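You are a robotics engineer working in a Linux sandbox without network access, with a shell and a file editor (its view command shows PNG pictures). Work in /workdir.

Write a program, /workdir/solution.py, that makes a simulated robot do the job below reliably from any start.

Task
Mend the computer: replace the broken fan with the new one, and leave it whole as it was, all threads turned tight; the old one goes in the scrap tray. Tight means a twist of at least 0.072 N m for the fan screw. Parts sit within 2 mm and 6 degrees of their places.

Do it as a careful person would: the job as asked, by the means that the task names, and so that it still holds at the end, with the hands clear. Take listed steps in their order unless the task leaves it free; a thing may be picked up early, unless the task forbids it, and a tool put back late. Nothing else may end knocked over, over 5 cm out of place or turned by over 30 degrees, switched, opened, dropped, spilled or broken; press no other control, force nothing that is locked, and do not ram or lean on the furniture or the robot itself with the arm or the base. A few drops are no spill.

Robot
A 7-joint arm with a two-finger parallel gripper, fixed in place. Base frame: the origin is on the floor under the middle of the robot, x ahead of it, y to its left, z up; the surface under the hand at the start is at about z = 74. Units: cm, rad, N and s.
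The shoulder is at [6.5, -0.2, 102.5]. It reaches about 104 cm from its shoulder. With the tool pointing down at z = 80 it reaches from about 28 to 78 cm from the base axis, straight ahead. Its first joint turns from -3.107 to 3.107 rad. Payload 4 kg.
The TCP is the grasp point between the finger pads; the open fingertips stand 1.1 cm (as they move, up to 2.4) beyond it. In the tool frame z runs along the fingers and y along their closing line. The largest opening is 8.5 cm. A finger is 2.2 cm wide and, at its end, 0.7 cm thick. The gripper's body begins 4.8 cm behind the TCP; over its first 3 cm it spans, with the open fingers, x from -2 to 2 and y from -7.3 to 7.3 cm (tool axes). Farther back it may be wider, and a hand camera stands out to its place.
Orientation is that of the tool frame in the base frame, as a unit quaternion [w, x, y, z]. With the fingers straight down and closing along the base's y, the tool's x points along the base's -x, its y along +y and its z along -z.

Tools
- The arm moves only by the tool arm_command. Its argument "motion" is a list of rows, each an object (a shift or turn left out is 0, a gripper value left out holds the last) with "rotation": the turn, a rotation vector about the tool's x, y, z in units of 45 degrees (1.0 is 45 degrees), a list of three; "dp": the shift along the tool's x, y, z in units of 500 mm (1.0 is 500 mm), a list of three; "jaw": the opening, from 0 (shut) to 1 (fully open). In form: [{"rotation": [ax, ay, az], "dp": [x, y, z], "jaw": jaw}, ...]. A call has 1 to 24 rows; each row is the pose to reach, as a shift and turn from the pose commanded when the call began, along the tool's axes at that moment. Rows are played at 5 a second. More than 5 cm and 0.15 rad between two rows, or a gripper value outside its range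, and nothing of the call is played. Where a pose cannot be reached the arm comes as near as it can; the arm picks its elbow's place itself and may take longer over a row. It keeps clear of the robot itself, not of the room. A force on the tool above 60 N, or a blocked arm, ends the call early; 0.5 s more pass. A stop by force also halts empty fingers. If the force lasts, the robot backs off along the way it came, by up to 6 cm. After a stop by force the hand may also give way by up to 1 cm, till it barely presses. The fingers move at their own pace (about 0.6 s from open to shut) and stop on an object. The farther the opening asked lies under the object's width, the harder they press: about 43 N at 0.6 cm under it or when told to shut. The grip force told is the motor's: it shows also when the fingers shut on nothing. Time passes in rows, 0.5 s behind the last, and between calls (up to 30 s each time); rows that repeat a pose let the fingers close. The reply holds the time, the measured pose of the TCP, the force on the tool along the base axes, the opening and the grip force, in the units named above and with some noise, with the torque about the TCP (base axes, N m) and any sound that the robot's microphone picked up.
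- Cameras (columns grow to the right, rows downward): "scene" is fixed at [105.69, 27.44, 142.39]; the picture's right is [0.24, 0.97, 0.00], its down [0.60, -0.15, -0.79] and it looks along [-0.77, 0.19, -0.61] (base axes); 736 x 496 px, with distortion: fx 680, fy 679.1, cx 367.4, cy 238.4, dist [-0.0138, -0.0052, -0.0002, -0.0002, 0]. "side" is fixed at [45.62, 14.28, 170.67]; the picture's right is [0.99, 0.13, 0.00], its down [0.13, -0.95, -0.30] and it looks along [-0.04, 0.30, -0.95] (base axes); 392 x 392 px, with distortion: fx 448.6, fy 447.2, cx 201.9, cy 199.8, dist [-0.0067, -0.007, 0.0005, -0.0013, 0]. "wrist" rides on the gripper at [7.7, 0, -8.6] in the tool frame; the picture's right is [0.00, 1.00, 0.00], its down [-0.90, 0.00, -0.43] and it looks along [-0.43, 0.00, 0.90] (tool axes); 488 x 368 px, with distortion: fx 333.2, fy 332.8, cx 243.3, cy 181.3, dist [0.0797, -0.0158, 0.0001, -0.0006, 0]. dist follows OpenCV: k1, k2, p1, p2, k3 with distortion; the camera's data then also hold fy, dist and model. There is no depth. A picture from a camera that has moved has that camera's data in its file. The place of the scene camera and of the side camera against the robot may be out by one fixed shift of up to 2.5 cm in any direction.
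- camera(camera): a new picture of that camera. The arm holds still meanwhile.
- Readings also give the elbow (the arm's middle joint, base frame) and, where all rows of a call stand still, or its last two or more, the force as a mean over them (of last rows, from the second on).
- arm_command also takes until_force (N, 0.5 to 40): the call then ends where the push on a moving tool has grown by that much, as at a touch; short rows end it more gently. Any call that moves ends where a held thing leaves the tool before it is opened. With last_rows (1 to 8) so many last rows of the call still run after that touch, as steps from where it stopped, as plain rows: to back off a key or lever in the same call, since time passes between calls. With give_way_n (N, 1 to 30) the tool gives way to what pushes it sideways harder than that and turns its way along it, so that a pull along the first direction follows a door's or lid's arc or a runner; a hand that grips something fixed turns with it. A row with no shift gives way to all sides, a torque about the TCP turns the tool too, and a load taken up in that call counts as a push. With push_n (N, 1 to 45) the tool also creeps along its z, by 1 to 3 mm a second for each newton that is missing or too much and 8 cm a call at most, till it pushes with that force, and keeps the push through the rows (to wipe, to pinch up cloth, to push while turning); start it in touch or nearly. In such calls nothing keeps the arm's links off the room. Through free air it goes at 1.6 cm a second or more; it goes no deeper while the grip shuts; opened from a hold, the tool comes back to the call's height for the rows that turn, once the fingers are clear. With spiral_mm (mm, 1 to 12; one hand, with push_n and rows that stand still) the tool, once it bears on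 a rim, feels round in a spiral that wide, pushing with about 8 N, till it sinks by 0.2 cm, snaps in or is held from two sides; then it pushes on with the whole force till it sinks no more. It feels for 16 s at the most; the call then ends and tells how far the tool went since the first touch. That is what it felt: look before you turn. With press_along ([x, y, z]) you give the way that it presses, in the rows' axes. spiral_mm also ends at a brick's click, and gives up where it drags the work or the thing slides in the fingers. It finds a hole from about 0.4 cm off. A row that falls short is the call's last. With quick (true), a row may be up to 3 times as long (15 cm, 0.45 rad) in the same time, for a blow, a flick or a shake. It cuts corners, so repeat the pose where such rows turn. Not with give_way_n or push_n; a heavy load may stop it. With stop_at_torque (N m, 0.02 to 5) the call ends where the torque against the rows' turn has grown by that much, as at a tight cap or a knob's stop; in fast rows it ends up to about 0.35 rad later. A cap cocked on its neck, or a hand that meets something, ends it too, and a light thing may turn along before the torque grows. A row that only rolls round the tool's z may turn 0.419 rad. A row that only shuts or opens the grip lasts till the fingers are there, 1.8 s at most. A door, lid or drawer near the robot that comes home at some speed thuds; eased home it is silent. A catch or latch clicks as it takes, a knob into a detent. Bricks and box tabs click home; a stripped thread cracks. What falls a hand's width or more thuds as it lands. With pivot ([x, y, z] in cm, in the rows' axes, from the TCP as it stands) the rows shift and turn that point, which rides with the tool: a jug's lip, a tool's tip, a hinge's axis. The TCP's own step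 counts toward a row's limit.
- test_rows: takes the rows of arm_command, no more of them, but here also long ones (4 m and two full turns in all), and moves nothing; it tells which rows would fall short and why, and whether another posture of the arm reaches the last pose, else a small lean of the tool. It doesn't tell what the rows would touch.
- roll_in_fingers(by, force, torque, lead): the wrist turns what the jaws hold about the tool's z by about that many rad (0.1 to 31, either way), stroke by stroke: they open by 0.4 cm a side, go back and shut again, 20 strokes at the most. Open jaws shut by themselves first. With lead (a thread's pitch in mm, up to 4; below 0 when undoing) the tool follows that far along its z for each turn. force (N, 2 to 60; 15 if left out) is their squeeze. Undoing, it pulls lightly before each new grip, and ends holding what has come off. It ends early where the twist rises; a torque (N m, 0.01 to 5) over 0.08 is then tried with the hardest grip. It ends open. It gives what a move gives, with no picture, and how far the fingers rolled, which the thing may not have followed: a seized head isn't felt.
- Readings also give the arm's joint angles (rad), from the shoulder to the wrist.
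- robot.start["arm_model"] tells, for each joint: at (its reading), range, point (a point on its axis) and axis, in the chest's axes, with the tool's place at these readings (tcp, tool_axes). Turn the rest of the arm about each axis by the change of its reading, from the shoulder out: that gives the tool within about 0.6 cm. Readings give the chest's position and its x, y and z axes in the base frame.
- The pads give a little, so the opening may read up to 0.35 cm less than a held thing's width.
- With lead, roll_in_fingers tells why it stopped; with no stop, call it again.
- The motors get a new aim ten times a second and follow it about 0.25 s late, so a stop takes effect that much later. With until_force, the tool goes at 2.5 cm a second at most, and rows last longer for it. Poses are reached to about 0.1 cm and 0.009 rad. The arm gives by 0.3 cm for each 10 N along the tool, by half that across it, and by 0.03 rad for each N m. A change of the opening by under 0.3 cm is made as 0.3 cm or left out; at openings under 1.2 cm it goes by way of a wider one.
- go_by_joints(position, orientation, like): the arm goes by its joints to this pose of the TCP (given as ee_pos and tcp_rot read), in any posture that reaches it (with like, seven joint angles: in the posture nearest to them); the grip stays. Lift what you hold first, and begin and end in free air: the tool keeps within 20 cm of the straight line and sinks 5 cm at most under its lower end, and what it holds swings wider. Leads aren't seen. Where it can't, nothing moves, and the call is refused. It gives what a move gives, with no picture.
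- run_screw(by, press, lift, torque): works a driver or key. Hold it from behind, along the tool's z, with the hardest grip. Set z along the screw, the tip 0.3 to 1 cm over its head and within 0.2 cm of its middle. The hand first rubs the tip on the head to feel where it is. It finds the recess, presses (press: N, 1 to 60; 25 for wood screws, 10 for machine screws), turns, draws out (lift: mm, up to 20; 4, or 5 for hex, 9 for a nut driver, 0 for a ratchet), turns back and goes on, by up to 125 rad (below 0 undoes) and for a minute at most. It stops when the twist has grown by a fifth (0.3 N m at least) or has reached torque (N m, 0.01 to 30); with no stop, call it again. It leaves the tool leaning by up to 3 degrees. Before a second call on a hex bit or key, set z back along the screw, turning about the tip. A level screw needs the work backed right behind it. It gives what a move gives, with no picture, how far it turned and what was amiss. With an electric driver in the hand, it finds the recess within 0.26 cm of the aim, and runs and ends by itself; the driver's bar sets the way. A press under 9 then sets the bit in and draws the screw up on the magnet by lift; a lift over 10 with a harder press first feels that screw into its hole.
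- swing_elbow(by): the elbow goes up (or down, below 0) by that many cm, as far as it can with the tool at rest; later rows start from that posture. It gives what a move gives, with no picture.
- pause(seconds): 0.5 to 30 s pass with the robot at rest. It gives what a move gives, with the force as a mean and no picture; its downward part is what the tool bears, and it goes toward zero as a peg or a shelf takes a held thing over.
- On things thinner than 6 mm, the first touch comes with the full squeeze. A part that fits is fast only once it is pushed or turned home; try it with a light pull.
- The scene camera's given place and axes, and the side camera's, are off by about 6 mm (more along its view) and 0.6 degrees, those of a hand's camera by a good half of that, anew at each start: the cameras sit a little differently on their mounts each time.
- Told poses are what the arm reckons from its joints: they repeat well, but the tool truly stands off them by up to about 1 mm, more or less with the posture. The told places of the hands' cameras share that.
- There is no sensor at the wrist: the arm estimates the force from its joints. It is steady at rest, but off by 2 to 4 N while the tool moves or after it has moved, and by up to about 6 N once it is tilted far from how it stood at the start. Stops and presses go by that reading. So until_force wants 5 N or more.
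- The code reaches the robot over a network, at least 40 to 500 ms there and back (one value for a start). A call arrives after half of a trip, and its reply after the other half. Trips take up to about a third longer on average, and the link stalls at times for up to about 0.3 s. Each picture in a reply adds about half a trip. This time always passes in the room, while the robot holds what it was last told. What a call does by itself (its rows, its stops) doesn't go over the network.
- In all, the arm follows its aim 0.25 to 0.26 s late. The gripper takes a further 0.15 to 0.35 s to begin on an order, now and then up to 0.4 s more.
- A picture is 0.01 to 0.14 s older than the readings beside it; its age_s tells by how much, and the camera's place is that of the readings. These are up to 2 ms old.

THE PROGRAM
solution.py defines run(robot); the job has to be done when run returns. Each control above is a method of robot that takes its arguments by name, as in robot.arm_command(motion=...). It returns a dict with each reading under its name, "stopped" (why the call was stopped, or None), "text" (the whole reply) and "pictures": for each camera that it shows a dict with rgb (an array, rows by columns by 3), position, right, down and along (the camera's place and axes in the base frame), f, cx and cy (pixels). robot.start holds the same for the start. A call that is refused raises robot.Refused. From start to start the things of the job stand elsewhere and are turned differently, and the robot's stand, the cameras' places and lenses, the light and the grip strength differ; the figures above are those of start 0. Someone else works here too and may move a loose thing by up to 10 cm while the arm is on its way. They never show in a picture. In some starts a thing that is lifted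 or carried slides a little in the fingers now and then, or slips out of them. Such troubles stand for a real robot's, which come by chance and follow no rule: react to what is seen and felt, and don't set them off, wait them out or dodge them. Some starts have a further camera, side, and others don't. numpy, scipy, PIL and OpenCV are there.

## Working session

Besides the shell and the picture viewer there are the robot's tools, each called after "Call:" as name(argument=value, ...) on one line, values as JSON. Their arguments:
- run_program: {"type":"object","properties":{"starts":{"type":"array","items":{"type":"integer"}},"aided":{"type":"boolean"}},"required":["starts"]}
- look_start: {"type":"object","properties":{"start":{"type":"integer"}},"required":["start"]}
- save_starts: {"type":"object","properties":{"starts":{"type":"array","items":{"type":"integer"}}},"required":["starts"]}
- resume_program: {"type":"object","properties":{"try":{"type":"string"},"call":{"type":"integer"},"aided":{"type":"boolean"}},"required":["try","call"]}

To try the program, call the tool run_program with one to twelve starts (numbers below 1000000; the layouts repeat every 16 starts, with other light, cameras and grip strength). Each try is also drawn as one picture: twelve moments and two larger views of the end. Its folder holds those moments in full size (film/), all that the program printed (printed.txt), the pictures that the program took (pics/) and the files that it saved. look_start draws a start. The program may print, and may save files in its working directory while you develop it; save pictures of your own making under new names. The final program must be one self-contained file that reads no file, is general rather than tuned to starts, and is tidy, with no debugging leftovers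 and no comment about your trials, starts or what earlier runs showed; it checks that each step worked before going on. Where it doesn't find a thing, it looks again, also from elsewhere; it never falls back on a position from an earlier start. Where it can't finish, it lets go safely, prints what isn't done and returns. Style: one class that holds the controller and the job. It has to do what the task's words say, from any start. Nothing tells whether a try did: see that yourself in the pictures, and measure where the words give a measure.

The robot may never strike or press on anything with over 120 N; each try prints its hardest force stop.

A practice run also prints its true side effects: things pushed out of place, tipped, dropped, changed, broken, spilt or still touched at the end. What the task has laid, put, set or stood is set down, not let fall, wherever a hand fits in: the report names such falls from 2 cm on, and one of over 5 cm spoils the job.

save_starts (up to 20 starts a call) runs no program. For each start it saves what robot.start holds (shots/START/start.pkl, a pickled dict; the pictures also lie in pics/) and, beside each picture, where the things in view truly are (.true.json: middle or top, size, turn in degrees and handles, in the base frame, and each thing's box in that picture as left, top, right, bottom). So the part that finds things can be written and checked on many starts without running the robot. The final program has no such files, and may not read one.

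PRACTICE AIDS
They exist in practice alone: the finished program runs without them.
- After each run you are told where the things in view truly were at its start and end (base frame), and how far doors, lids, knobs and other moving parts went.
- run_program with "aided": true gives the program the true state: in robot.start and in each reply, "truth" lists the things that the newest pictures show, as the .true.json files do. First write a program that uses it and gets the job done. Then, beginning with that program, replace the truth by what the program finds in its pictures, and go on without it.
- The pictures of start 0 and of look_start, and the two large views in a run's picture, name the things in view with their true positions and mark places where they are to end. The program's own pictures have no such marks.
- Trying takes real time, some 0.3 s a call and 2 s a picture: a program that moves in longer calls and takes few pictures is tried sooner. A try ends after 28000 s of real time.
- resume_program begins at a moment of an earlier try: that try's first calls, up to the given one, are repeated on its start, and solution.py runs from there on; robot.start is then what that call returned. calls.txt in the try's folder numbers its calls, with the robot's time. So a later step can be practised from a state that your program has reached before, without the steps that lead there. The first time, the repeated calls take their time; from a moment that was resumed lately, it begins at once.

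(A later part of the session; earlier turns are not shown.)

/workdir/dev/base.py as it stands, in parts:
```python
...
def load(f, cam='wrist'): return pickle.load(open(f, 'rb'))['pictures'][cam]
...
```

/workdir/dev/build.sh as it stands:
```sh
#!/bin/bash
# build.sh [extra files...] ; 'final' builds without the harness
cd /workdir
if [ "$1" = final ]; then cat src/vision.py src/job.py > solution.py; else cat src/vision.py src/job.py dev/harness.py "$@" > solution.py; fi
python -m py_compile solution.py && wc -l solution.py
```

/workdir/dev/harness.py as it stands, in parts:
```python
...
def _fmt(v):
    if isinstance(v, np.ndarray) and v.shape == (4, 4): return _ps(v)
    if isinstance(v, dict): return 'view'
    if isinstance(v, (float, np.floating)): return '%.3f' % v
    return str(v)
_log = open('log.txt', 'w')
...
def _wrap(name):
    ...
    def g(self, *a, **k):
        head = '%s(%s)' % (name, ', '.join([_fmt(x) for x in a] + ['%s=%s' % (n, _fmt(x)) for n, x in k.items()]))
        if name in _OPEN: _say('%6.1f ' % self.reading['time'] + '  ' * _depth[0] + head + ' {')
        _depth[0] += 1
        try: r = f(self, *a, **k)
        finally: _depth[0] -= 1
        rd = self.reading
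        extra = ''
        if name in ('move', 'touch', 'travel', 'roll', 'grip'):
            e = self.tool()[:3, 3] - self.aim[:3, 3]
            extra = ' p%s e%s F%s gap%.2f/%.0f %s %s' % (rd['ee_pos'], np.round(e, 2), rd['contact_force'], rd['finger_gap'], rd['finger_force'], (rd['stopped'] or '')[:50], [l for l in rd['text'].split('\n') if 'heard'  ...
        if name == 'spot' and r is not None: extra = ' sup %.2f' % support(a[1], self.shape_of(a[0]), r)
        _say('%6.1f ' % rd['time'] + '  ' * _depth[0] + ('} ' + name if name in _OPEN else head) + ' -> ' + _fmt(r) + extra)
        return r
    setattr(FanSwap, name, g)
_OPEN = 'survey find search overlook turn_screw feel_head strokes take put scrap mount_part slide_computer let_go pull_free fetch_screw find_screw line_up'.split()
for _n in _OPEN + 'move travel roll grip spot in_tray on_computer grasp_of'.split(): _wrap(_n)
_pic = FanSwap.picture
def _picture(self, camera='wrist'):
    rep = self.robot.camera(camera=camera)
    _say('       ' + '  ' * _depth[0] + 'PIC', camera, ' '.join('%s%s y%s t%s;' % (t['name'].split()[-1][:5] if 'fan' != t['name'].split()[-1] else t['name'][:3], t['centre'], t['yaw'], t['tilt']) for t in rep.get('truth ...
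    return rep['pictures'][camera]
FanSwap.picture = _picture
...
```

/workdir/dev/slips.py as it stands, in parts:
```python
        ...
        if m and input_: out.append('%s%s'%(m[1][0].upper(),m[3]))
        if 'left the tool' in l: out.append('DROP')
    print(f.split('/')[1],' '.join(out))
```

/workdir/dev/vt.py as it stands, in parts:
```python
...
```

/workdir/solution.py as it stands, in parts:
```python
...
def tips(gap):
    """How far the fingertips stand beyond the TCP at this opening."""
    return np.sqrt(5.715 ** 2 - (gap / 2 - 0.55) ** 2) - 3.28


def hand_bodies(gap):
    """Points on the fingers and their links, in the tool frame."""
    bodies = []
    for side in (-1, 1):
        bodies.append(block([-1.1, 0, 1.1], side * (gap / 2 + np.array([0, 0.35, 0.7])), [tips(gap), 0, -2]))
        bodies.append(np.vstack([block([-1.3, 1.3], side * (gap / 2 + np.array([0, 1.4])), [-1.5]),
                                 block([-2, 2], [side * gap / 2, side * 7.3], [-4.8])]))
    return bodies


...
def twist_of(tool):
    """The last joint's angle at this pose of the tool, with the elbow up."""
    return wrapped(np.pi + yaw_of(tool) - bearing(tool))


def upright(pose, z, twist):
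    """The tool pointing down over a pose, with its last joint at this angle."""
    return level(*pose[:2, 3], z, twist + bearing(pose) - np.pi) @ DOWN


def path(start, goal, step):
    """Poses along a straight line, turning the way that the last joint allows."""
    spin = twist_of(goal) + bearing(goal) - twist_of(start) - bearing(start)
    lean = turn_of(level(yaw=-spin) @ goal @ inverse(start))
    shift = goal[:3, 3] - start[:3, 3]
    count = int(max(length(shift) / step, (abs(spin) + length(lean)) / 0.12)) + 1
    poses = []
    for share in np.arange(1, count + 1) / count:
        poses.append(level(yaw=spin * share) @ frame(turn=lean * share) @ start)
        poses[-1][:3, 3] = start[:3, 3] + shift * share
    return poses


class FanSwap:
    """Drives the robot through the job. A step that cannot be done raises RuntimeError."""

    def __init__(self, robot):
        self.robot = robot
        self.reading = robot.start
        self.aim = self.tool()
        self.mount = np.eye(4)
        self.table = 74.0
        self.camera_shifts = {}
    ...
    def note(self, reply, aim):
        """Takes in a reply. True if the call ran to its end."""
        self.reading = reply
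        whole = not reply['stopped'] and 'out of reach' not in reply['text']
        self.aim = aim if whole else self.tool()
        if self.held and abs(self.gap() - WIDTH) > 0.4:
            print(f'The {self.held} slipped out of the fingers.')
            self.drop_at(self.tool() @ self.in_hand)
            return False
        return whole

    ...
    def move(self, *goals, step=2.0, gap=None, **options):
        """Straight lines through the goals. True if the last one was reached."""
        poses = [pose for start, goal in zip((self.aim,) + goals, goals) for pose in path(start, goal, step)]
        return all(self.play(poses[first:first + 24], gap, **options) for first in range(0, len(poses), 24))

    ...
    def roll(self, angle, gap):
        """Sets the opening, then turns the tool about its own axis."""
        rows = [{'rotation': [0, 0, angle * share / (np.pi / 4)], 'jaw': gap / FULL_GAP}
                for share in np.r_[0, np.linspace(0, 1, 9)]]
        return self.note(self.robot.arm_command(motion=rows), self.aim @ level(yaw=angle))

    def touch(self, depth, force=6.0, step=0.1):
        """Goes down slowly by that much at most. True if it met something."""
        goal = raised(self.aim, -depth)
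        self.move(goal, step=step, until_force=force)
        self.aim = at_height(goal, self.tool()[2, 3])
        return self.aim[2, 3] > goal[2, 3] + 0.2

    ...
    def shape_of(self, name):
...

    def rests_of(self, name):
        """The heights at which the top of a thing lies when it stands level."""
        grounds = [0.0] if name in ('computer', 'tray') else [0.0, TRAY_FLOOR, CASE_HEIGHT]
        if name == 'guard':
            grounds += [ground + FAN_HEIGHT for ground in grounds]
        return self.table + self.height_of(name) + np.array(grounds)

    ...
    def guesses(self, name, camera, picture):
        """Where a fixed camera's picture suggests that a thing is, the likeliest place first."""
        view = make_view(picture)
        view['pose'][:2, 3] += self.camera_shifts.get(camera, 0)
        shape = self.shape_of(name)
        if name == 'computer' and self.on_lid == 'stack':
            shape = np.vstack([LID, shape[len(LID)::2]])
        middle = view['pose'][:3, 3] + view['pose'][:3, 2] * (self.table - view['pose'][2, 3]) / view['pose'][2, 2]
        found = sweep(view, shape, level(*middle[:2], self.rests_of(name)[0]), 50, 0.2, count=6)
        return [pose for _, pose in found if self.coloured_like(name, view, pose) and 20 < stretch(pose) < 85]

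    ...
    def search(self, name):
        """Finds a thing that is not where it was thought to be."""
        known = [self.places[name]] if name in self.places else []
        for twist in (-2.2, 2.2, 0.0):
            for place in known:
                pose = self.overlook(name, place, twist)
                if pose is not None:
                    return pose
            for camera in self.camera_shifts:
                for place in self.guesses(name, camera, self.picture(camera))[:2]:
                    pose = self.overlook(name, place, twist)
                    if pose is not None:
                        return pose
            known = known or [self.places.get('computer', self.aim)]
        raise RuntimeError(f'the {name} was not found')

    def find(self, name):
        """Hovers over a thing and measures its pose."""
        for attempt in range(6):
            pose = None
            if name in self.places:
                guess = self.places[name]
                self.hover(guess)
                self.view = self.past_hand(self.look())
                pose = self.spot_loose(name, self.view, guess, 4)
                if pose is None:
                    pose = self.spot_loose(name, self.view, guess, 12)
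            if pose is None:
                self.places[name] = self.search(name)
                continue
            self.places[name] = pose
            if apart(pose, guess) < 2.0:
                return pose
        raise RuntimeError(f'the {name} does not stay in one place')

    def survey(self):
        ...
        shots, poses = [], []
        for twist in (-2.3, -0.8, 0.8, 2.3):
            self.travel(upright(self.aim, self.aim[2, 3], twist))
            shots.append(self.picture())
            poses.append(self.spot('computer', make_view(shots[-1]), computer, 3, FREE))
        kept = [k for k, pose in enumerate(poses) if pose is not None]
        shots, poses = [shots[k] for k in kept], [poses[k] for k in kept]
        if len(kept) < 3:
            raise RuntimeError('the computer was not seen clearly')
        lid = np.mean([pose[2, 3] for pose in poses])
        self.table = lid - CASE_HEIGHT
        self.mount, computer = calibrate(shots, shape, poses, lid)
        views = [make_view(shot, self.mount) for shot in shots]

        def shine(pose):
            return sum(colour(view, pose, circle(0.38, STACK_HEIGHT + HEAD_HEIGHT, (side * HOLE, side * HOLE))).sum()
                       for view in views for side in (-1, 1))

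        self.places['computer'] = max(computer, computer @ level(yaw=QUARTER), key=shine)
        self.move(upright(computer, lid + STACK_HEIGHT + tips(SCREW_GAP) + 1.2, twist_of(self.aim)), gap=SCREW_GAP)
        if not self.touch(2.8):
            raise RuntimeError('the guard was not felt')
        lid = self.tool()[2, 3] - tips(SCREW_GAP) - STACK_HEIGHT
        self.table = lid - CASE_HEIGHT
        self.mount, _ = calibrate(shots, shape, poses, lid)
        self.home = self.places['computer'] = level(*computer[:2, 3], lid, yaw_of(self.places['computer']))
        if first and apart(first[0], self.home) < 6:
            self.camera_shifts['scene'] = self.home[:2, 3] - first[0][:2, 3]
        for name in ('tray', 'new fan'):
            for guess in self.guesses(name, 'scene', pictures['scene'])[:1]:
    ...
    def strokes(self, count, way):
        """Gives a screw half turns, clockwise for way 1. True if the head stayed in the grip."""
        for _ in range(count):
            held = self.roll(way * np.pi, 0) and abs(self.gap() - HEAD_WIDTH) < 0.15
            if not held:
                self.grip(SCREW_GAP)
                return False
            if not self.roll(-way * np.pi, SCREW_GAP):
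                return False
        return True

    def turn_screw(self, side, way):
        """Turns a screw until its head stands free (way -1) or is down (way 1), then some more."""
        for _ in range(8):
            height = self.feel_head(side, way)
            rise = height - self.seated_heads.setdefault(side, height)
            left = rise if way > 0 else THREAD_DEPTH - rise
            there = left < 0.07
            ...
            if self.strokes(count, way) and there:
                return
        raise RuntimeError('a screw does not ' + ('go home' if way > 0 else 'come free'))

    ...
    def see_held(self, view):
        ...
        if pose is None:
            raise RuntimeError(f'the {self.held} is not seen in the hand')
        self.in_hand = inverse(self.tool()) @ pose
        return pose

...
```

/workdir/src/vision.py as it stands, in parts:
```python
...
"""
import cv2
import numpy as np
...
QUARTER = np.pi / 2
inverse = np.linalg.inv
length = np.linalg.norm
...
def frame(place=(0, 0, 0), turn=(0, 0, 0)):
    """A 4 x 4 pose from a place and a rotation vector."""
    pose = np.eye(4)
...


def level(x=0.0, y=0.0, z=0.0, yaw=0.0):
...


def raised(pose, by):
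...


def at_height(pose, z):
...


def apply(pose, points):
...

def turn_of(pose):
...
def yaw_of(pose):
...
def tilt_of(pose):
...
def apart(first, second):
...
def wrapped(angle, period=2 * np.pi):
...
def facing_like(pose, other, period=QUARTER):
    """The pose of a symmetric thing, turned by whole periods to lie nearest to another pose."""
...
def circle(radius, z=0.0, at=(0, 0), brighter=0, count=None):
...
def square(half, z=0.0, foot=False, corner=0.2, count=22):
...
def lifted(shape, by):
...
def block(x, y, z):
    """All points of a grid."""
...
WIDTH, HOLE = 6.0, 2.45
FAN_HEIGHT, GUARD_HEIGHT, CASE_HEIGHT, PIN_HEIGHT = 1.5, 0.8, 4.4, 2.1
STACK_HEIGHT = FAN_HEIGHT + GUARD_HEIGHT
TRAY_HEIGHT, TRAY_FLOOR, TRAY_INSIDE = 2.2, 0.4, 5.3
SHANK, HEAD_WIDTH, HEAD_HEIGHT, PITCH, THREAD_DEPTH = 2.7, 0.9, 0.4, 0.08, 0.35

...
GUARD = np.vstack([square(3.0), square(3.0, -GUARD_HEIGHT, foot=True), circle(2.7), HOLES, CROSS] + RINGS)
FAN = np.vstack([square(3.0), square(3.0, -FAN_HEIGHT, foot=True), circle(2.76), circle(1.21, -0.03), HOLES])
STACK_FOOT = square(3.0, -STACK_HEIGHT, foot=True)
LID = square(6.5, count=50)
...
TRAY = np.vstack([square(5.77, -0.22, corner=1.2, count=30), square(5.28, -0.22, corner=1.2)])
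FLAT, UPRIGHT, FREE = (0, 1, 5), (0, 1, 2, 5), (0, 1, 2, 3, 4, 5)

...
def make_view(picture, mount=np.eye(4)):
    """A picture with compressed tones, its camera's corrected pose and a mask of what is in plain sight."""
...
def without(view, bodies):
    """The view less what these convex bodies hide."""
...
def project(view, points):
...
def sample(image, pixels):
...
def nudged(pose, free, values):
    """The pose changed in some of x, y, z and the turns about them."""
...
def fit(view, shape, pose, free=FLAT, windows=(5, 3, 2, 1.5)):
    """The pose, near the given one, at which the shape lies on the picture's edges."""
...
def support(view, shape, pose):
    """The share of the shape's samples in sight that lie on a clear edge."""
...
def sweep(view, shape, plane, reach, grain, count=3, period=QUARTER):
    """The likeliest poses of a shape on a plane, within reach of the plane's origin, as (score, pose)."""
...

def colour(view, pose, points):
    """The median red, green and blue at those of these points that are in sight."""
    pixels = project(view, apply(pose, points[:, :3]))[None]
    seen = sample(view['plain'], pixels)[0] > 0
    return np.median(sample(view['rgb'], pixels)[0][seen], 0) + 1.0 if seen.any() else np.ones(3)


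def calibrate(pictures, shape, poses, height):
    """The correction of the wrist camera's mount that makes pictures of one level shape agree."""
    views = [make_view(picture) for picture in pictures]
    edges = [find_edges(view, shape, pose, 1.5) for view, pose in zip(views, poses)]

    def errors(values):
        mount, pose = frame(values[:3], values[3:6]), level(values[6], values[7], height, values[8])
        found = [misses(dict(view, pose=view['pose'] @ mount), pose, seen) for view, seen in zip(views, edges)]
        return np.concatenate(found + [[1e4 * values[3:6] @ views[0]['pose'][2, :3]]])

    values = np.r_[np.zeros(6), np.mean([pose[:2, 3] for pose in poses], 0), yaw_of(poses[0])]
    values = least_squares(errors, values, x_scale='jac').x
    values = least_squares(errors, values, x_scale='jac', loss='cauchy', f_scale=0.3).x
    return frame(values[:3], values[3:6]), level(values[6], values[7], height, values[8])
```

```bash
cd /workdir && cp src/job.py dev/job_v1.py && cp src/vision.py dev/vision_v1.py && python - <<'E'
s=open('src/vision.py').read()
a=s.index("STACK_FOOT = "); b=s.index("FLAT, UPRIGHT")
s=s[:a]+'''STACK = np.vstack([GUARD, square(3.0, -STACK_HEIGHT, foot=True)])
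LID = square(6.5, count=50)
COMPUTER = np.vstack([LID, lifted(STACK, STACK_HEIGHT)])
TRAY = square(5.67, -0.13, corner=1.2, count=30)
CORNERS = block([-3, 3], [-3, 3], [0])
HEIGHTS = {'computer': CASE_HEIGHT, 'tray': TRAY_HEIGHT, 'stack': STACK_HEIGHT, 'guard': GUARD_HEIGHT,
           'old fan': FAN_HEIGHT, 'new fan': FAN_HEIGHT}
'''+s[b:].replace("FLAT, UPRIGHT, FREE = (0, 1, 5), (0, 1, 2, 5), (0, 1, 2, 3, 4, 5)","FLAT, FREE = (0, 1, 5), (0, 1, 2, 3, 4, 5)")
s=s.replace("TRAY_HEIGHT, TRAY_FLOOR, TRAY_INSIDE = 2.2, 0.4, 5.3","TRAY_HEIGHT, TRAY_FLOOR = 2.2, 0.4")
s=s.replace("SHANK, HEAD_WIDTH, HEAD_HEIGHT, PITCH, THREAD_DEPTH = 2.7, 0.9, 0.4, 0.08, 0.35","SHANK, HEAD_WIDTH, PITCH, THREAD_DEPTH = 2.7, 0.9, 0.08, 0.35")
s=s.replace('''def colour(view, pose, points):
    """The median red, green and blue at those of these points that are in sight."""
    pixels = project(view, apply(pose, points[:, :3]))[None]
    seen = sample(view['plain'], pixels)[0] > 0
    return np.median(sample(view['rgb'], pixels)[0][seen], 0) + 1.0 if seen.any() else np.ones(3)
''','''def colour(view, pose, points):
    """The mean red, green and blue at those of these points that are in sight."""
    pixels = project(view, apply(pose, points[:, :3]))[None]
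    seen = sample(view['plain'], pixels)[0] > 0
    return np.mean(sample(view['rgb'], pixels)[0][seen], 0) + 1.0 if seen.any() else np.ones(3)


def coloured_like(name, view, pose):
    if name == 'tray':
        red, green, blue = colour(view, pose, square(5.4, corner=1.2))
        return red > 1.35 * max(green, blue)
    if name.endswith('fan'):
        red, _, blue = colour(view, pose, circle(0.7))
        return (blue > 1.3 * red) == (name == 'new fan')
    return True


def shine(view, guard):
    """How bright a guard is round the two holes on its diagonal; screws there make it brighter."""
    rims = [circle(radius, at=(side * HOLE, side * HOLE)) for radius in (0.38, 0.46) for side in (-1, 1)]
    return colour(view, guard, np.vstack(rims)).sum()
''')
open('src/vision.py','w').write(s)
E
cat > src/job.py <<'E'


# ---------------------------------------------------------------- the hand

DOWN = frame(turn=(0, np.pi, 0))
FIRST_JOINT = np.array([6.0, 0.0])
FULL_GAP, PART_GAP, SCREW_GAP = 8.5, 7.4, 1.7
HOVER, OVERLOOK = 13.0, 30.0
UPRIGHT_REACH = 71.0
USUAL_TWIST = -1.9
CAMERA_BODY = block([5, 7.5, 10], [-4.5, -1.5, 1.5, 4.5], [-7.2])


def tips(gap):
    """How far the fingertips stand beyond the TCP at this opening."""
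    return np.sqrt(5.715 ** 2 - (gap / 2 - 0.55) ** 2) - 3.28


def hand_bodies(gap):
    """Points on the fingers and their links, in the tool frame."""
    bodies = []
    for side in (-1, 1):
        across = side * (gap / 2 + np.array([0, 0.35, 0.7]))
        bodies.append(block(np.linspace(-1.1, 1.1, 5), across, np.linspace(tips(gap), -2, 4)))
        bodies.append(np.vstack([block([-1.3, 1.3], side * (gap / 2 + np.array([0, 1.4])), [-1.5]),
                                 block([-2, 2], [side * gap / 2, side * 7.3], [-4.8])]))
    return bodies


def bearing(pose):
    return float(np.arctan2(*(pose[:2, 3] - FIRST_JOINT)[::-1]))


def stretch(pose):
    return float(length(pose[:2, 3] - FIRST_JOINT))


def within(pose, near, far):
    """The pose, shifted along its bearing into this range of distances from the first joint."""
    return level(*(pose[:2, 3] - FIRST_JOINT) * (np.clip(stretch(pose), near, far) / stretch(pose) - 1)) @ pose


def twist_of(tool):
    """The last joint's angle at this pose of the tool, with the elbow up."""
    return wrapped(np.pi + yaw_of(tool) - bearing(tool))


def upright(pose, z, twist):
    """The tool pointing down over a pose, with its last joint at this angle."""
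    return level(*pose[:2, 3], z, twist + bearing(pose) - np.pi) @ DOWN


def path(start, goal, step):
    """Poses along a straight line, turning the way that the last joint allows."""
    spin = twist_of(goal) + bearing(goal) - twist_of(start) - bearing(start)
    lean = turn_of(level(yaw=-spin) @ goal @ inverse(start))
    shift = goal[:3, 3] - start[:3, 3]
    count = int(max(length(shift) / step, (abs(spin) + length(lean)) / 0.12)) + 1
    poses = []
    for share in np.arange(1, count + 1) / count:
        poses.append(level(yaw=spin * share) @ frame(turn=lean * share) @ start)
        poses[-1][:3, 3] = start[:3, 3] + shift * share
    return poses


class FanSwap:
    """Drives the robot through the job. A step that cannot be done raises RuntimeError."""

    def __init__(self, robot):
        self.robot = robot
        self.reading = robot.start
        self.aim = self.tool()
        self.view = None
        self.mount = np.eye(4)
        self.table = 74.0
        self.camera_shifts = {camera: np.zeros(2) for camera in sorted(robot.start['pictures']) if camera != 'wrist'}
        self.shapes = {'computer': COMPUTER, 'tray': TRAY, 'stack': STACK, 'guard': GUARD,
                       'old fan': FAN, 'new fan': FAN}
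        self.places = {}
        self.home = None
        self.seated_heads = {}
        self.failed_poses = []
        self.held = None
        self.in_hand = None

    # ------------------------------------------------------------ moving

    def tool(self):
        w, x, y, z = self.reading['tcp_rot']
        return frame(self.reading['ee_pos'], Rotation.from_quat([x, y, z, w]).as_rotvec())

    def gap(self):
        return self.reading['finger_gap']

    def note(self, reply, aim):
        """Takes in a reply. True if the call ran to its end and lost nothing."""
        self.reading = reply
        whole = not reply['stopped'] and 'out of reach' not in reply['text']
        self.aim = aim if whole else self.tool()
        if self.held and (abs(self.gap() - WIDTH) > 0.4 or 'left the tool' in reply['text']):
            print(f'The {self.held} slipped out of the fingers.')
            self.release()
            return False
        return whole

    def play(self, poses, gap=None, **options):
        rows = []
        for pose in poses:
            step = inverse(self.aim) @ pose
            rows.append({'dp': (step[:3, 3] / 50).tolist(), 'rotation': (turn_of(step) / (np.pi / 4)).tolist()})
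        if gap is not None:
            rows[0]['jaw'] = gap / FULL_GAP
        return self.note(self.robot.arm_command(motion=rows, **options), poses[-1])

    def move(self, *goals, step=2.0, gap=None, **options):
        """Straight lines through the goals. True if the last one was reached."""
        poses = [pose for start, goal in zip((self.aim,) + goals, goals) for pose in path(start, goal, step)]
        return all(self.play(poses[first:first + 24], gap, **options) for first in range(0, len(poses), 24))

    def grip(self, gap):
        self.play([self.aim] * 2, gap)

    def release(self):
        self.places[self.held] = self.tool() @ self.in_hand
        self.held = None
        self.grip(PART_GAP)

    def roll(self, angle, gap):
        """Sets the opening, then turns the tool about its own axis."""
        rows = [{'rotation': [0, 0, angle * share / (np.pi / 4)], 'jaw': gap / FULL_GAP}
                for share in np.r_[0, np.linspace(0, 1, 9)]]
        return self.note(self.robot.arm_command(motion=rows), self.aim @ level(yaw=angle))

    def touch(self, depth):
        """Goes down slowly by that much at most. True if it met something."""
        goal = raised(self.aim, -depth)
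        self.move(goal, step=0.12, until_force=6)
        return self.tool()[2, 3] > goal[2, 3] + 0.2

    def rise(self):
        """Backs the hand off along its axis and up into free air."""
        if self.aim[2, 3] < self.table + HOVER - 0.5:
            back = self.aim @ level(z=-2.5)
            self.move(back, at_height(back, self.table + HOVER), step=1.2)

    def travel(self, goal):
        """Goes to a pose in free air by the joints, which also puts the elbow up. True if it got there."""
        self.rise()
        x, y, z, w = Rotation.from_matrix(goal[:3, :3]).as_quat().tolist()
        like = [bearing(goal), 0.8, 0.0, 1.3, 0.0, 1.1, twist_of(goal)]
        try:
            reply = self.robot.go_by_joints(position=goal[:3, 3].tolist(), orientation=[w, x, y, z], like=like)
        except self.robot.Refused:
            return False
        return self.note(reply, goal)

    def hover(self, pose, twist):
        """Takes the hand over a thing, square to it, with its last joint near this angle."""
        flat = level(*pose[:2, 3], self.table + HOVER, yaw_of(pose))
        wanted = upright(pose, 0, np.clip(twist, USUAL_TWIST, -USUAL_TWIST)) @ DOWN
        goal = within(facing_like(flat, wanted) @ DOWN, 0, UPRIGHT_REACH)
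        if np.abs(goal - self.aim).max() > 0.05:
            self.travel(goal)
        if not self.held and self.gap() < PART_GAP - 0.4:
            self.grip(PART_GAP)

    def overlook(self, pose, twist):
        """Takes the hand high up, to where its camera looks down at a place."""
        goal = upright(pose, self.table + OVERLOOK, twist)
        goal = within(goal @ level(x=8), 30, 58)
        self.travel(upright(goal, goal[2, 3], twist))

    # ------------------------------------------------------------ seeing

    def picture(self, camera='wrist'):
        return self.robot.camera(camera=camera)['pictures'][camera]

    def look(self):
        self.view = make_view(self.picture(), self.mount)

    def past_hand(self):
        """The last view, less what the fingers and the thing in them hide."""
        bodies = hand_bodies(self.gap())
        if self.held:
            bodies.append(apply(self.in_hand, np.vstack([CORNERS, CORNERS - [0, 0, HEIGHTS[self.held]]])))
        return without(self.view, [apply(self.tool(), body) for body in bodies])

    def spot(self, name, view, planes, reach, free=FLAT):
        """The pose of a thing whose top lies about in one of the planes, near its origin, or None."""
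        shape, found = self.shapes[name], []
        for plane in planes:
            grain = length(plane[:3, 3] - view['pose'][:3, 3]) / view['f'] * (1.8 if len(planes) < 20 else 3.2)
            found += sweep(view, shape, plane, reach, grain)
        for _, pose in sorted(found, key=lambda item: -item[0])[:3 + int(np.sqrt(len(planes)))]:
            pose = fit(view, shape, pose, free)
            if support(view, shape, pose) > 0.5 and coloured_like(name, view, pose):
                return facing_like(pose, planes[0])
        return None

    def rests_of(self, name):
        """The heights at which the top of a thing lies when it stands level."""
        grounds = [0.0] if name in ('computer', 'tray') else [0.0, TRAY_FLOOR, CASE_HEIGHT]
        if name == 'guard':
            grounds += [ground + FAN_HEIGHT for ground in grounds]
        return self.table + HEIGHTS[name] + np.array(grounds)

    def leaning_planes(self, near):
        """The planes facing the camera in which the top of a part may lie that fell near a place."""
        middle = np.r_[near[:2, 3], self.table + CASE_HEIGHT]
        sight = self.view['pose'][:3, 3] - middle
        planes = []
        for tilt in np.arange(0.25, 1.6, 0.25):
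            for heading in np.linspace(0, 2 * np.pi, int(24 * np.sin(tilt)) + 1, endpoint=False):
                plane = frame(middle, (tilt * np.cos(heading), tilt * np.sin(heading), 0))
                if plane[:3, 2] @ sight > 0.45 * length(sight):
                    planes += [plane @ level(z=offset) for offset in np.arange(-4.5, 6.1, 1.5)]
        return planes

    def recognise(self, name, near):
        """Takes a picture and seeks a thing in it: as it was, then level elsewhere, then leaning."""
        self.look()
        view, rests = self.past_hand(), self.rests_of(name)
        free = FLAT if len(rests) == 1 and self.home is not None else FREE
        pose = self.spot(name, view, [near], 4, free)
        if pose is None:
            levels = [level(*near[:2, 3], z) for z in np.arange(rests.min(), rests.max() + 1)]
            pose = self.spot(name, view, levels, 0.7 * (view['pose'][2, 3] - self.table), free)
        if pose is None and len(rests) > 1:
            pose = self.spot(name, view, self.leaning_planes(near), 8, free)
        if pose is None or not self.table < pose[2, 3] < self.table + HOVER - 2:
            return None
        rest = rests[np.argmin(np.abs(rests - pose[2, 3]))]
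        if self.home is not None and tilt_of(pose) < 0.05 and abs(pose[2, 3] - rest) < 0.2:
            pose = fit(view, self.shapes[name], level(*pose[:2, 3], rest, yaw_of(pose)), FLAT, (2, 1.5))
        pose = facing_like(pose, near)
        if name in ('stack', 'guard') and shine(view, pose @ level(yaw=QUARTER)) > 1.1 * shine(view, pose):
            pose = pose @ level(yaw=QUARTER)
        return pose

    def guesses(self, name, camera, picture):
        """Where a fixed camera's picture suggests that a thing is, the likeliest place first."""
        view = make_view(picture)
        view['pose'][:2, 3] += self.camera_shifts[camera]
        eye, along = view['pose'][:3, 3], view['pose'][:3, 2]
        middle = eye + along * (self.table - eye[2]) / along[2]
        found = sweep(view, self.shapes[name], level(*middle[:2], self.rests_of(name)[0]), 50, 0.2, count=6)
        return [pose for _, pose in found if coloured_like(name, view, pose) and 20 < stretch(pose) < 85]

    def search(self, name):
        """Finds a thing that is not where it was thought to be, looking from elsewhere."""
        last = self.places.get(name, self.places.get('computer', self.aim))
        if name in self.places and not self.held:
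            for twist in (-USUAL_TWIST, 0.0):
                self.hover(last, twist)
                pose = self.recognise(name, last)
                if pose is not None:
                    return pose
        for twist in (-2.2, 2.2, 0.0):
            for camera in [None, *self.camera_shifts]:
                for place in self.guesses(name, camera, self.picture(camera))[:2] if camera else [last]:
                    self.overlook(place, twist)
                    pose = self.recognise(name, at_height(place, self.rests_of(name)[0]))
                    if pose is not None:
                        return pose
        raise RuntimeError(f'the {name} was not found')

    def remember(self, name, pose):
        """Keeps a thing's place. A computer that someone has moved belongs where it now stands."""
        if name == 'computer' and self.home is not None and apart(pose, self.places[name]) > 3:
            self.home = pose
        self.places[name] = pose

    def find(self, name):
        """Hovers over a thing and measures its pose."""
        for _ in range(6):
            guess, pose = self.places.get(name), None
            if guess is not None:
                faced = wrapped(np.arctan2(guess[1, 2], guess[0, 2]) - bearing(guess))
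                self.hover(guess, faced if tilt_of(guess) > 0.4 else USUAL_TWIST)
                pose = self.recognise(name, guess)
            self.remember(name, self.search(name) if pose is None else pose)
            if pose is not None and apart(pose, guess) < 2.0:
                return pose
        raise RuntimeError(f'the {name} was not seen clearly')

    def survey(self):
        """Finds the computer and its screws, trues the cameras on it and takes in the other things."""
        scene = self.robot.start['pictures']['scene']
        first = self.guesses('computer', 'scene', scene)[:1]
        for guess in first:
            self.overlook(guess, -2.2)
            seen = self.recognise('computer', guess)
            if seen is not None:
                self.places['computer'] = seen
        computer = self.find('computer')
        shots, poses = [], []
        for twist in (-2.3, -0.8, 0.8, 2.3):
            self.travel(upright(self.aim, self.aim[2, 3], twist))
            shot = self.picture()
            pose = self.spot('computer', make_view(shot), [computer], 3, FREE)
            if pose is not None:
                shots.append(shot)
                poses.append(pose)
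        if len(shots) < 3:
            raise RuntimeError('the computer was not seen clearly')
        _, computer = calibrate(shots, COMPUTER, poses, np.mean([pose[2, 3] for pose in poses]))
        above = upright(computer, computer[2, 3] + STACK_HEIGHT + tips(SCREW_GAP) + 1.2, twist_of(self.aim))
        self.move(within(above, 0, UPRIGHT_REACH), gap=SCREW_GAP)
        if not self.touch(2.8):
            raise RuntimeError('the guard was not felt')
        self.table = self.tool()[2, 3] - tips(SCREW_GAP) - STACK_HEIGHT - CASE_HEIGHT
        self.mount, computer = calibrate(shots, COMPUTER, poses, self.table + CASE_HEIGHT)
        self.home = self.places['computer'] = max(
            computer, computer @ level(yaw=QUARTER),
            key=lambda pose: sum(shine(make_view(shot, self.mount), raised(pose, STACK_HEIGHT)) for shot in shots))
        self.shapes['computer'] = LID
        if first and apart(first[0], self.home) < 6:
            self.camera_shifts['scene'] = self.home[:2, 3] - first[0][:2, 3]
        for name in ('tray', 'new fan'):
            for guess in self.guesses(name, 'scene', scene)[:1]:
                self.places[name] = guess

    # ------------------------------------------------------------ screws

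    def screw_place(self, side):
        return self.places['computer'] @ level(side * HOLE, side * HOLE, STACK_HEIGHT)

    def feel_head(self, side, way):
        """Feels how high a screw's head stands over the guard, and leaves the open fingers round it."""
        self.find('computer')
        far = stretch(self.screw_place(side)) - UPRIGHT_REACH
        if far > 0:
            computer = self.places['computer']
            self.slide_computer(within(computer, 0, stretch(computer) - far - 0.8))
        screw = self.screw_place(side)
        top, twist = screw[2, 3] + tips(0), way * QUARTER
        if not self.travel(upright(screw, top + 2.9, twist)):
            raise RuntimeError('a screw is out of reach')
        self.grip(0)
        felt = self.touch(3.8)
        head = self.tool()[2, 3] - tips(0)
        self.move(upright(screw, self.tool()[2, 3] + 0.4, twist), step=0.3)
        self.grip(SCREW_GAP)
        if not (felt and self.touch(self.aim[2, 3] - top + 0.9)):
            raise RuntimeError('the guard was not felt')
        guard = self.tool()[2, 3] - tips(SCREW_GAP)
        self.move(upright(screw, self.tool()[2, 3] - 0.02, twist))
        return head - guard

    def strokes(self, count, way):
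        """Gives a screw half turns, clockwise for way 1. True if the head stayed in the grip."""
        for _ in range(count):
            if not self.roll(way * np.pi, 0) or abs(self.gap() - HEAD_WIDTH) > 0.15:
                self.grip(SCREW_GAP)
                return False
            if not self.roll(-way * np.pi, SCREW_GAP):
                return False
        return True

    def turn_screws(self, way):
        """Turns both screws until their heads stand free (way -1) or are down (way 1), then some more.

        On a head that is down the fingers slip, at a twist beyond the one asked for."""
        for side in (-1, 1):
            for _ in range(8):
                height = self.feel_head(side, way)
                risen = height - self.seated_heads.setdefault(side, height)
                left = risen if way > 0 else THREAD_DEPTH - risen
                there = left < 0.08
                count = (8 if way > 0 else 4) if there else int(min(left, THREAD_DEPTH) / (PITCH / 2)) + 1
                if self.strokes(count, way) and there:
                    break
            else:
                raise RuntimeError('a screw does not ' + ('go home' if way > 0 else 'come free'))

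    # ------------------------------------------------------------ carrying

    def clearance(self, tool, name):
        """How far the open hand at this pose stays from the table and from all but the named part."""
        computer = self.places['computer']
        boxes = [(computer, 6.5, 6.5)]
        boxes += [(computer @ level(side * HOLE, -side * HOLE, PIN_HEIGHT), 0.4, 0.4) for side in (-1, 1)]
        if 'tray' in self.places:
            boxes += [(self.places['tray'] @ level(yaw=k * QUARTER) @ level(x=5.5), 0.3, 5.8) for k in range(4)]
        if 'new fan' in self.places and name != 'new fan':
            boxes.append((self.places['new fan'], WIDTH / 2, WIDTH / 2))
        points = apply(tool, np.vstack(hand_bodies(PART_GAP) + [CAMERA_BODY]))
        gaps = [points[:, 2].min() - self.table]
        for pose, *half in boxes:
            local = apply(inverse(pose), points)
            gaps.append(np.c_[np.abs(local[:, :2]) - half, local[:, 2]].max(1).min())
        return min(gaps)

    def fitness(self, tool, name):
        """How well a pose suits the hand: clear, nearly upright, not leaning outward, not tried in vain."""
        twist = twist_of(tool)
        outward = stretch(tool @ level(z=-1)) - stretch(tool)
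        failures = sum(np.abs(tool - failed).max() < 0.25 for failed in self.failed_poses)
        return (12 * min(self.clearance(tool, name), 0.5) - 0.5 * abs(twist - USUAL_TWIST) - 30 * (abs(twist) > 2.8)
                - 6 * max(0.0, tilt_of(tool) - 0.45) - 2 * outward - 2 * failures)

    def grasp_of(self, name, pose):
        """The best pose of the hand for gripping a part by two opposite sides."""
        deepest = HEIGHTS[name] - (0.05 if name == 'guard' else 0.2)
        options = []
        for k, lean, aside, less in product(range(4), (0, 0.35, 0.7, 1.05), (0, -1.4, 1.4), (0, 0.35)):
            tip = pose @ level(yaw=k * QUARTER) @ level(aside, 0, 1.1 * np.sin(lean) + less - deepest) @ DOWN
            tool = tip @ frame(turn=(0, lean, 0)) @ level(z=-tips(WIDTH))
            options.append((self.fitness(tool, name) - 3 * lean - abs(aside) - 5 * less, tool))
        return max(options, key=lambda option: option[0])[1]

    def take(self, name):
        """Grips a part where it was last seen. True if it is in the fingers."""
        pose = self.places[name]
        grasp = self.grasp_of(name, pose)
        ready = grasp @ level(z=-3.5)
        over = within(at_height(ready, self.table + HOVER), 0, UPRIGHT_REACH)
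        if (np.abs(over - self.aim).max() < 0.3 or self.travel(over)) and self.move(ready, gap=PART_GAP):
            self.look()
            if self.spot(name, self.past_hand(), [pose], 0.3, FREE) is None:
                return False
            if self.move(grasp, step=0.4, until_force=8):
                self.grip(0)
                if abs(self.gap() - WIDTH) < 0.4:
                    self.held, self.in_hand = name, inverse(self.aim) @ pose
                    return True
                self.grip(PART_GAP)
        self.failed_poses.append(grasp)
        return False

    def see_held(self):
        """Takes a picture and measures the pose of the part in the hand, which may have slid."""
        self.look()
        expected = self.tool() @ self.in_hand
        pose = self.spot(self.held, self.view, [raised(expected, -slid) for slid in (0, 0.5, 1, 1.5)], 1.5, FREE)
        if pose is None:
            pose = self.spot(self.held, self.view, self.leaning_planes(expected), 2, FREE)
        if pose is None:
            raise RuntimeError(f'the {self.held} is not seen in the hand')
        self.in_hand = inverse(self.tool()) @ facing_like(pose, expected)
        return self.tool() @ self.in_hand

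    def carry(self, *poses, step=2.0):
        """Takes the part in the hand through these poses. True if it got there."""
        return self.move(*[pose @ inverse(self.in_hand) for pose in poses], step=step)

    def reach_down(self):
        """How far the part in the hand reaches below its own top, screws included."""
        return SHANK if self.held in ('stack', 'guard') else FAN_HEIGHT

    def lift(self, top):
        """Draws the part in the hand off its seat and levels it at this height. True if it came free."""
        part = self.aim @ self.in_hand
        if self.held == 'stack' and apart(part, self.places['computer']) < 0.3:
            if not self.carry(raised(part, 1.2), step=0.3):
                return False
            self.look()
            lid = self.places['computer']
            seen = self.spot('computer', self.past_hand(), [lid, raised(lid, 0.8)], 1, FREE)
            if seen is not None and seen[2, 3] > lid[2, 3] + 0.3:
                if self.carry(part, step=0.2):
                    self.release()
                self.turn_screws(-1)
                return False
        off = part @ level(z=2.4)
        high = at_height(off, max(top + 4 * np.sin(tilt_of(part)), off[2, 3]))
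        return self.carry(off, high, level(*off[:2, 3], top, yaw_of(off)), step=0.8)

    def seat(self, name, base):
        """The pose of a part's top when it sits on a base."""
        floor = TRAY_FLOOR - TRAY_HEIGHT if base == 'tray' else 0.0
        stacked = STACK_HEIGHT if (name, base) == ('guard', 'computer') else HEIGHTS[name]
        return self.places[base] @ level(z=floor + stacked)

    def put(self, base):
        """Sets the part in the hand down on a base. True if it came to rest in its place."""
        name, unhand = self.held, inverse(self.in_hand)
        top = self.table + CASE_HEIGHT + PIN_HEIGHT + 0.9 + self.reach_down()
        quarters = (0, 2) if base == 'computer' and not name.endswith('fan') else range(4)
        turn = max((level(yaw=k * QUARTER) for k in quarters),
                   key=lambda turn: self.fitness(self.seat(name, base) @ turn @ unhand, name) + 2 * (turn[0, 0] == 1))
        if not self.lift(top) or not self.carry(at_height(self.seat(name, base) @ turn, top)):
            return False
        for attempt in range(10):
            part = self.see_held()
            seen = self.spot(base, self.past_hand(), [self.places[base]], 3 if attempt else 12)
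            self.remember(base, facing_like(self.search(base), self.places[base]) if seen is None else seen)
            goal = self.seat(name, base) @ turn
            entry = raised(goal, PIN_HEIGHT + 0.3)
            error = length(apply(at_height(goal, part[2, 3]), CORNERS) - apply(part, CORNERS), axis=1).max()
            if seen is None or error > 1.0:
                going = self.carry(at_height(self.aim @ self.in_hand, top), at_height(goal, top))
            elif base != 'tray' and (error > 0.12 or part[2, 3] > entry[2, 3] + 0.4):
                going = self.move(entry @ inverse(part) @ self.aim, step=0.8)
            else:
                going = self.move(entry @ inverse(part) @ self.aim, step=0.8)
                if going:
                    self.touch(PIN_HEIGHT + 0.9)
                if self.held and self.see_held()[2, 3] < goal[2, 3] + 0.15:
                    self.release()
                    return True
                going = self.held and self.carry(at_height(self.aim @ self.in_hand, entry[2, 3] + 0.2), step=0.5)
            if not going:
                return False
        raise RuntimeError(f'the {name} does not go into place')

    def rests_on(self, name, base):
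        """Looks whether a part sits where it should on a base."""
        part = self.find(name)
        seen = self.spot(base, self.past_hand(), [self.places[base]], 2)
        if seen is None:
            return False
        self.places[base] = seen
        off = inverse(self.seat(name, base)) @ part
        centred = length(off[:2, 3]) < 0.15 and abs(wrapped(yaw_of(off), QUARTER)) < 0.05
        return abs(off[2, 3]) < 0.15 and tilt_of(off) < 0.04 and (centred or base == 'tray')

    def bring(self, name, base):
        """Takes a part to a base, anew if it slips or does not sit right."""
        for _ in range(8):
            self.find(name)
            if self.take(name) and self.put(base) and self.rests_on(name, base):
                return
            if self.held:
                raise RuntimeError(f'the arm was stopped while carrying the {name}')
        raise RuntimeError(f'the {name} is not on the {base}')

    def slide_computer(self, goal):
        """Slides the computer over the table by its fan, allowing for the give of the arm."""
        for _ in range(3):
            computer = self.find('computer')
            if apart(computer, goal) < 0.12 and abs(wrapped(yaw_of(computer) - yaw_of(goal))) < 0.02:
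                return
            self.places['stack'] = raised(computer, STACK_HEIGHT)
            if not self.take('stack'):
                continue
            end = goal @ inverse(computer) @ self.tool()
            for _ in range(6):
                miss, askew = end[:3, 3] - self.tool()[:3, 3], wrapped(yaw_of(end) - yaw_of(self.tool()))
                if self.held and (length(miss[:2]) > 0.06 or abs(askew) > 0.01):
                    self.move(nudged(self.aim, FLAT, [*miss[:2], askew]), step=0.15)
            self.move(self.tool())
            if self.held:
                self.places['computer'] = self.tool() @ self.in_hand @ level(z=-STACK_HEIGHT)
                self.release()

    # ------------------------------------------------------------ the job

    def scrap_old_fan(self):
        self.find('tray')
        self.places['stack'] = raised(self.places['computer'], STACK_HEIGHT)
        self.bring('stack', 'tray')
        self.places['guard'] = self.places['stack']
        self.places['old fan'] = raised(self.places['stack'], -GUARD_HEIGHT)

    def tidy_up(self):
        """Puts the computer back where it stood, as turning the screws shifts it, and looks the work over."""
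        self.slide_computer(self.home)
        self.places['guard'] = self.seat('guard', 'computer')
        if not self.rests_on('guard', 'computer'):
            raise RuntimeError('the guard does not sit right')
        if not self.rests_on('old fan', 'tray'):
            self.bring('old fan', 'tray')

    def stand_clear(self):
        """Sets down whatever the hand holds and backs off."""
        if self.held:
            self.touch(self.aim[2, 3] - self.table)
        if self.held:
            self.release()
        self.rise()
        self.move(within(raised(self.aim, 8), 0, UPRIGHT_REACH - 6))

    def mend(self):
        steps = [('find the computer', self.survey),
                 ('undo the screws', lambda: self.turn_screws(-1)),
                 ('put the old fan in the tray', self.scrap_old_fan),
                 ('fit the new fan', lambda: self.bring('new fan', 'computer')),
                 ('fit the guard', lambda: self.bring('guard', 'computer')),
                 ('tighten the screws', lambda: self.turn_screws(1)),
                 ('look the work over', self.tidy_up)]
        try:
            while steps:
                steps[0][1]()
                steps.pop(0)
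            print('The new fan is fitted, its screws are tight and the old one lies in the tray.')
        except (RuntimeError, self.robot.Refused) as trouble:
            print(f'Stopped: {trouble}. Not done: {", ".join(task for task, _ in steps)}.')
        self.stand_clear()


def run(robot):
    FanSwap(robot).mend()
E
sed -i 's/^import cv2$/from itertools import product\n\nimport cv2/' src/vision.py
python - <<'E'
s=open('/workdir/dev/harness.py').read()
s=s.replace("support(a[1], self.shape_of(a[0]), r)","support(a[1], self.shapes[a[0]], r)")
s=s.replace("    if isinstance(v, dict): return 'view'","    if isinstance(v, dict): return 'view'\n    if isinstance(v, list): return '[%d:%s]' % (len(v), _fmt(v[0]) if v else '')\n    if isinstance(v, tuple): return 'n%d' % len(v)")
s=s.replace("'survey find search overlook turn_screw feel_head strokes take put scrap mount_part slide_computer let_go pull_free fetch_screw find_screw line_up'","'survey find search turn_screws feel_head strokes take put bring lift rests_on slide_computer tidy_up stand_clear'")
s=s.replace("'move travel roll grip spot in_tray on_computer grasp_of'","'move travel roll grip spot grasp_of recognise'")
open('/workdir/dev/harness.py','w').write(s)
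E
dev/build.sh; cd dev; cat > t10.py <<'E'
from vt import *
from multiprocessing import Pool
C=[(55,42.9),(45,47.9),(40,37.9),(40,37.9),(50,42.9),(45,42.9),(45,37.9),(55,42.9),(50,52.9),(50,42.9),(45,37.9),(40,47.9),(45,42.9),(55,47.9),(45,37.9),(45,37.9)]
N=[(31.6,34.4),(23.9,44.5),(27.7,36.4),(27,31.4),(25.6,40.8),(19.1,50.9),(33.1,40),(33.1,38.4),(26.6,44.3),(29.5,37.2),(30.4,29.8),(26.5,38.2),(25,35.6),(39.6,40),(27.6,33.3),(23.5,30.4)]
T=[(37.5,57.7),(39,62.6),(14.2,39.8),(13.7,35.8),(33.2,52.7),(30.3,54.6),(19.8,42.7),(37.3,50.6),(28.8,64),(29.3,52),(25.4,47.5),(24,56.5),(26,51.5),(36.2,52.5),(28.3,46.7),(24.4,43.6)]
def one(s):
    cv2.setNumThreads(1)
    st=pickle.load(open(f'/workdir/shots/{s}/start.pkl','rb')); v=make_view(st['pictures']['scene']); out=[]
    mid=v['pose'][:3,3]+v['pose'][:3,2]*(74-v['pose'][2,3])/v['pose'][2,2]
    for name,shape,L in (('computer',COMPUTER,C),('new fan',FAN,N),('tray',TRAY,T)):
        F=sweep(v,shape,level(*mid[:2],74+HEIGHTS[name]),50,0.2,count=6)
        F=[p for sc,p in F if coloured_like(name,v,p) and 20<length(p[:2,3]-[6,0])<85]
        k=[i for i,p in enumerate(F) if length(p[:2,3]-L[s%16])<5]
        out.append(k[0] if k else -1)
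    return out
R=np.array(Pool(2).map(one,range(76)))
print([(s,r.tolist()) for s,r in enumerate(R) if r.any()])
E
time python t10.py
```

```text
938 solution.py
[]
real	2m36.904s
user	4m43.998s
sys	0m12.649s
```

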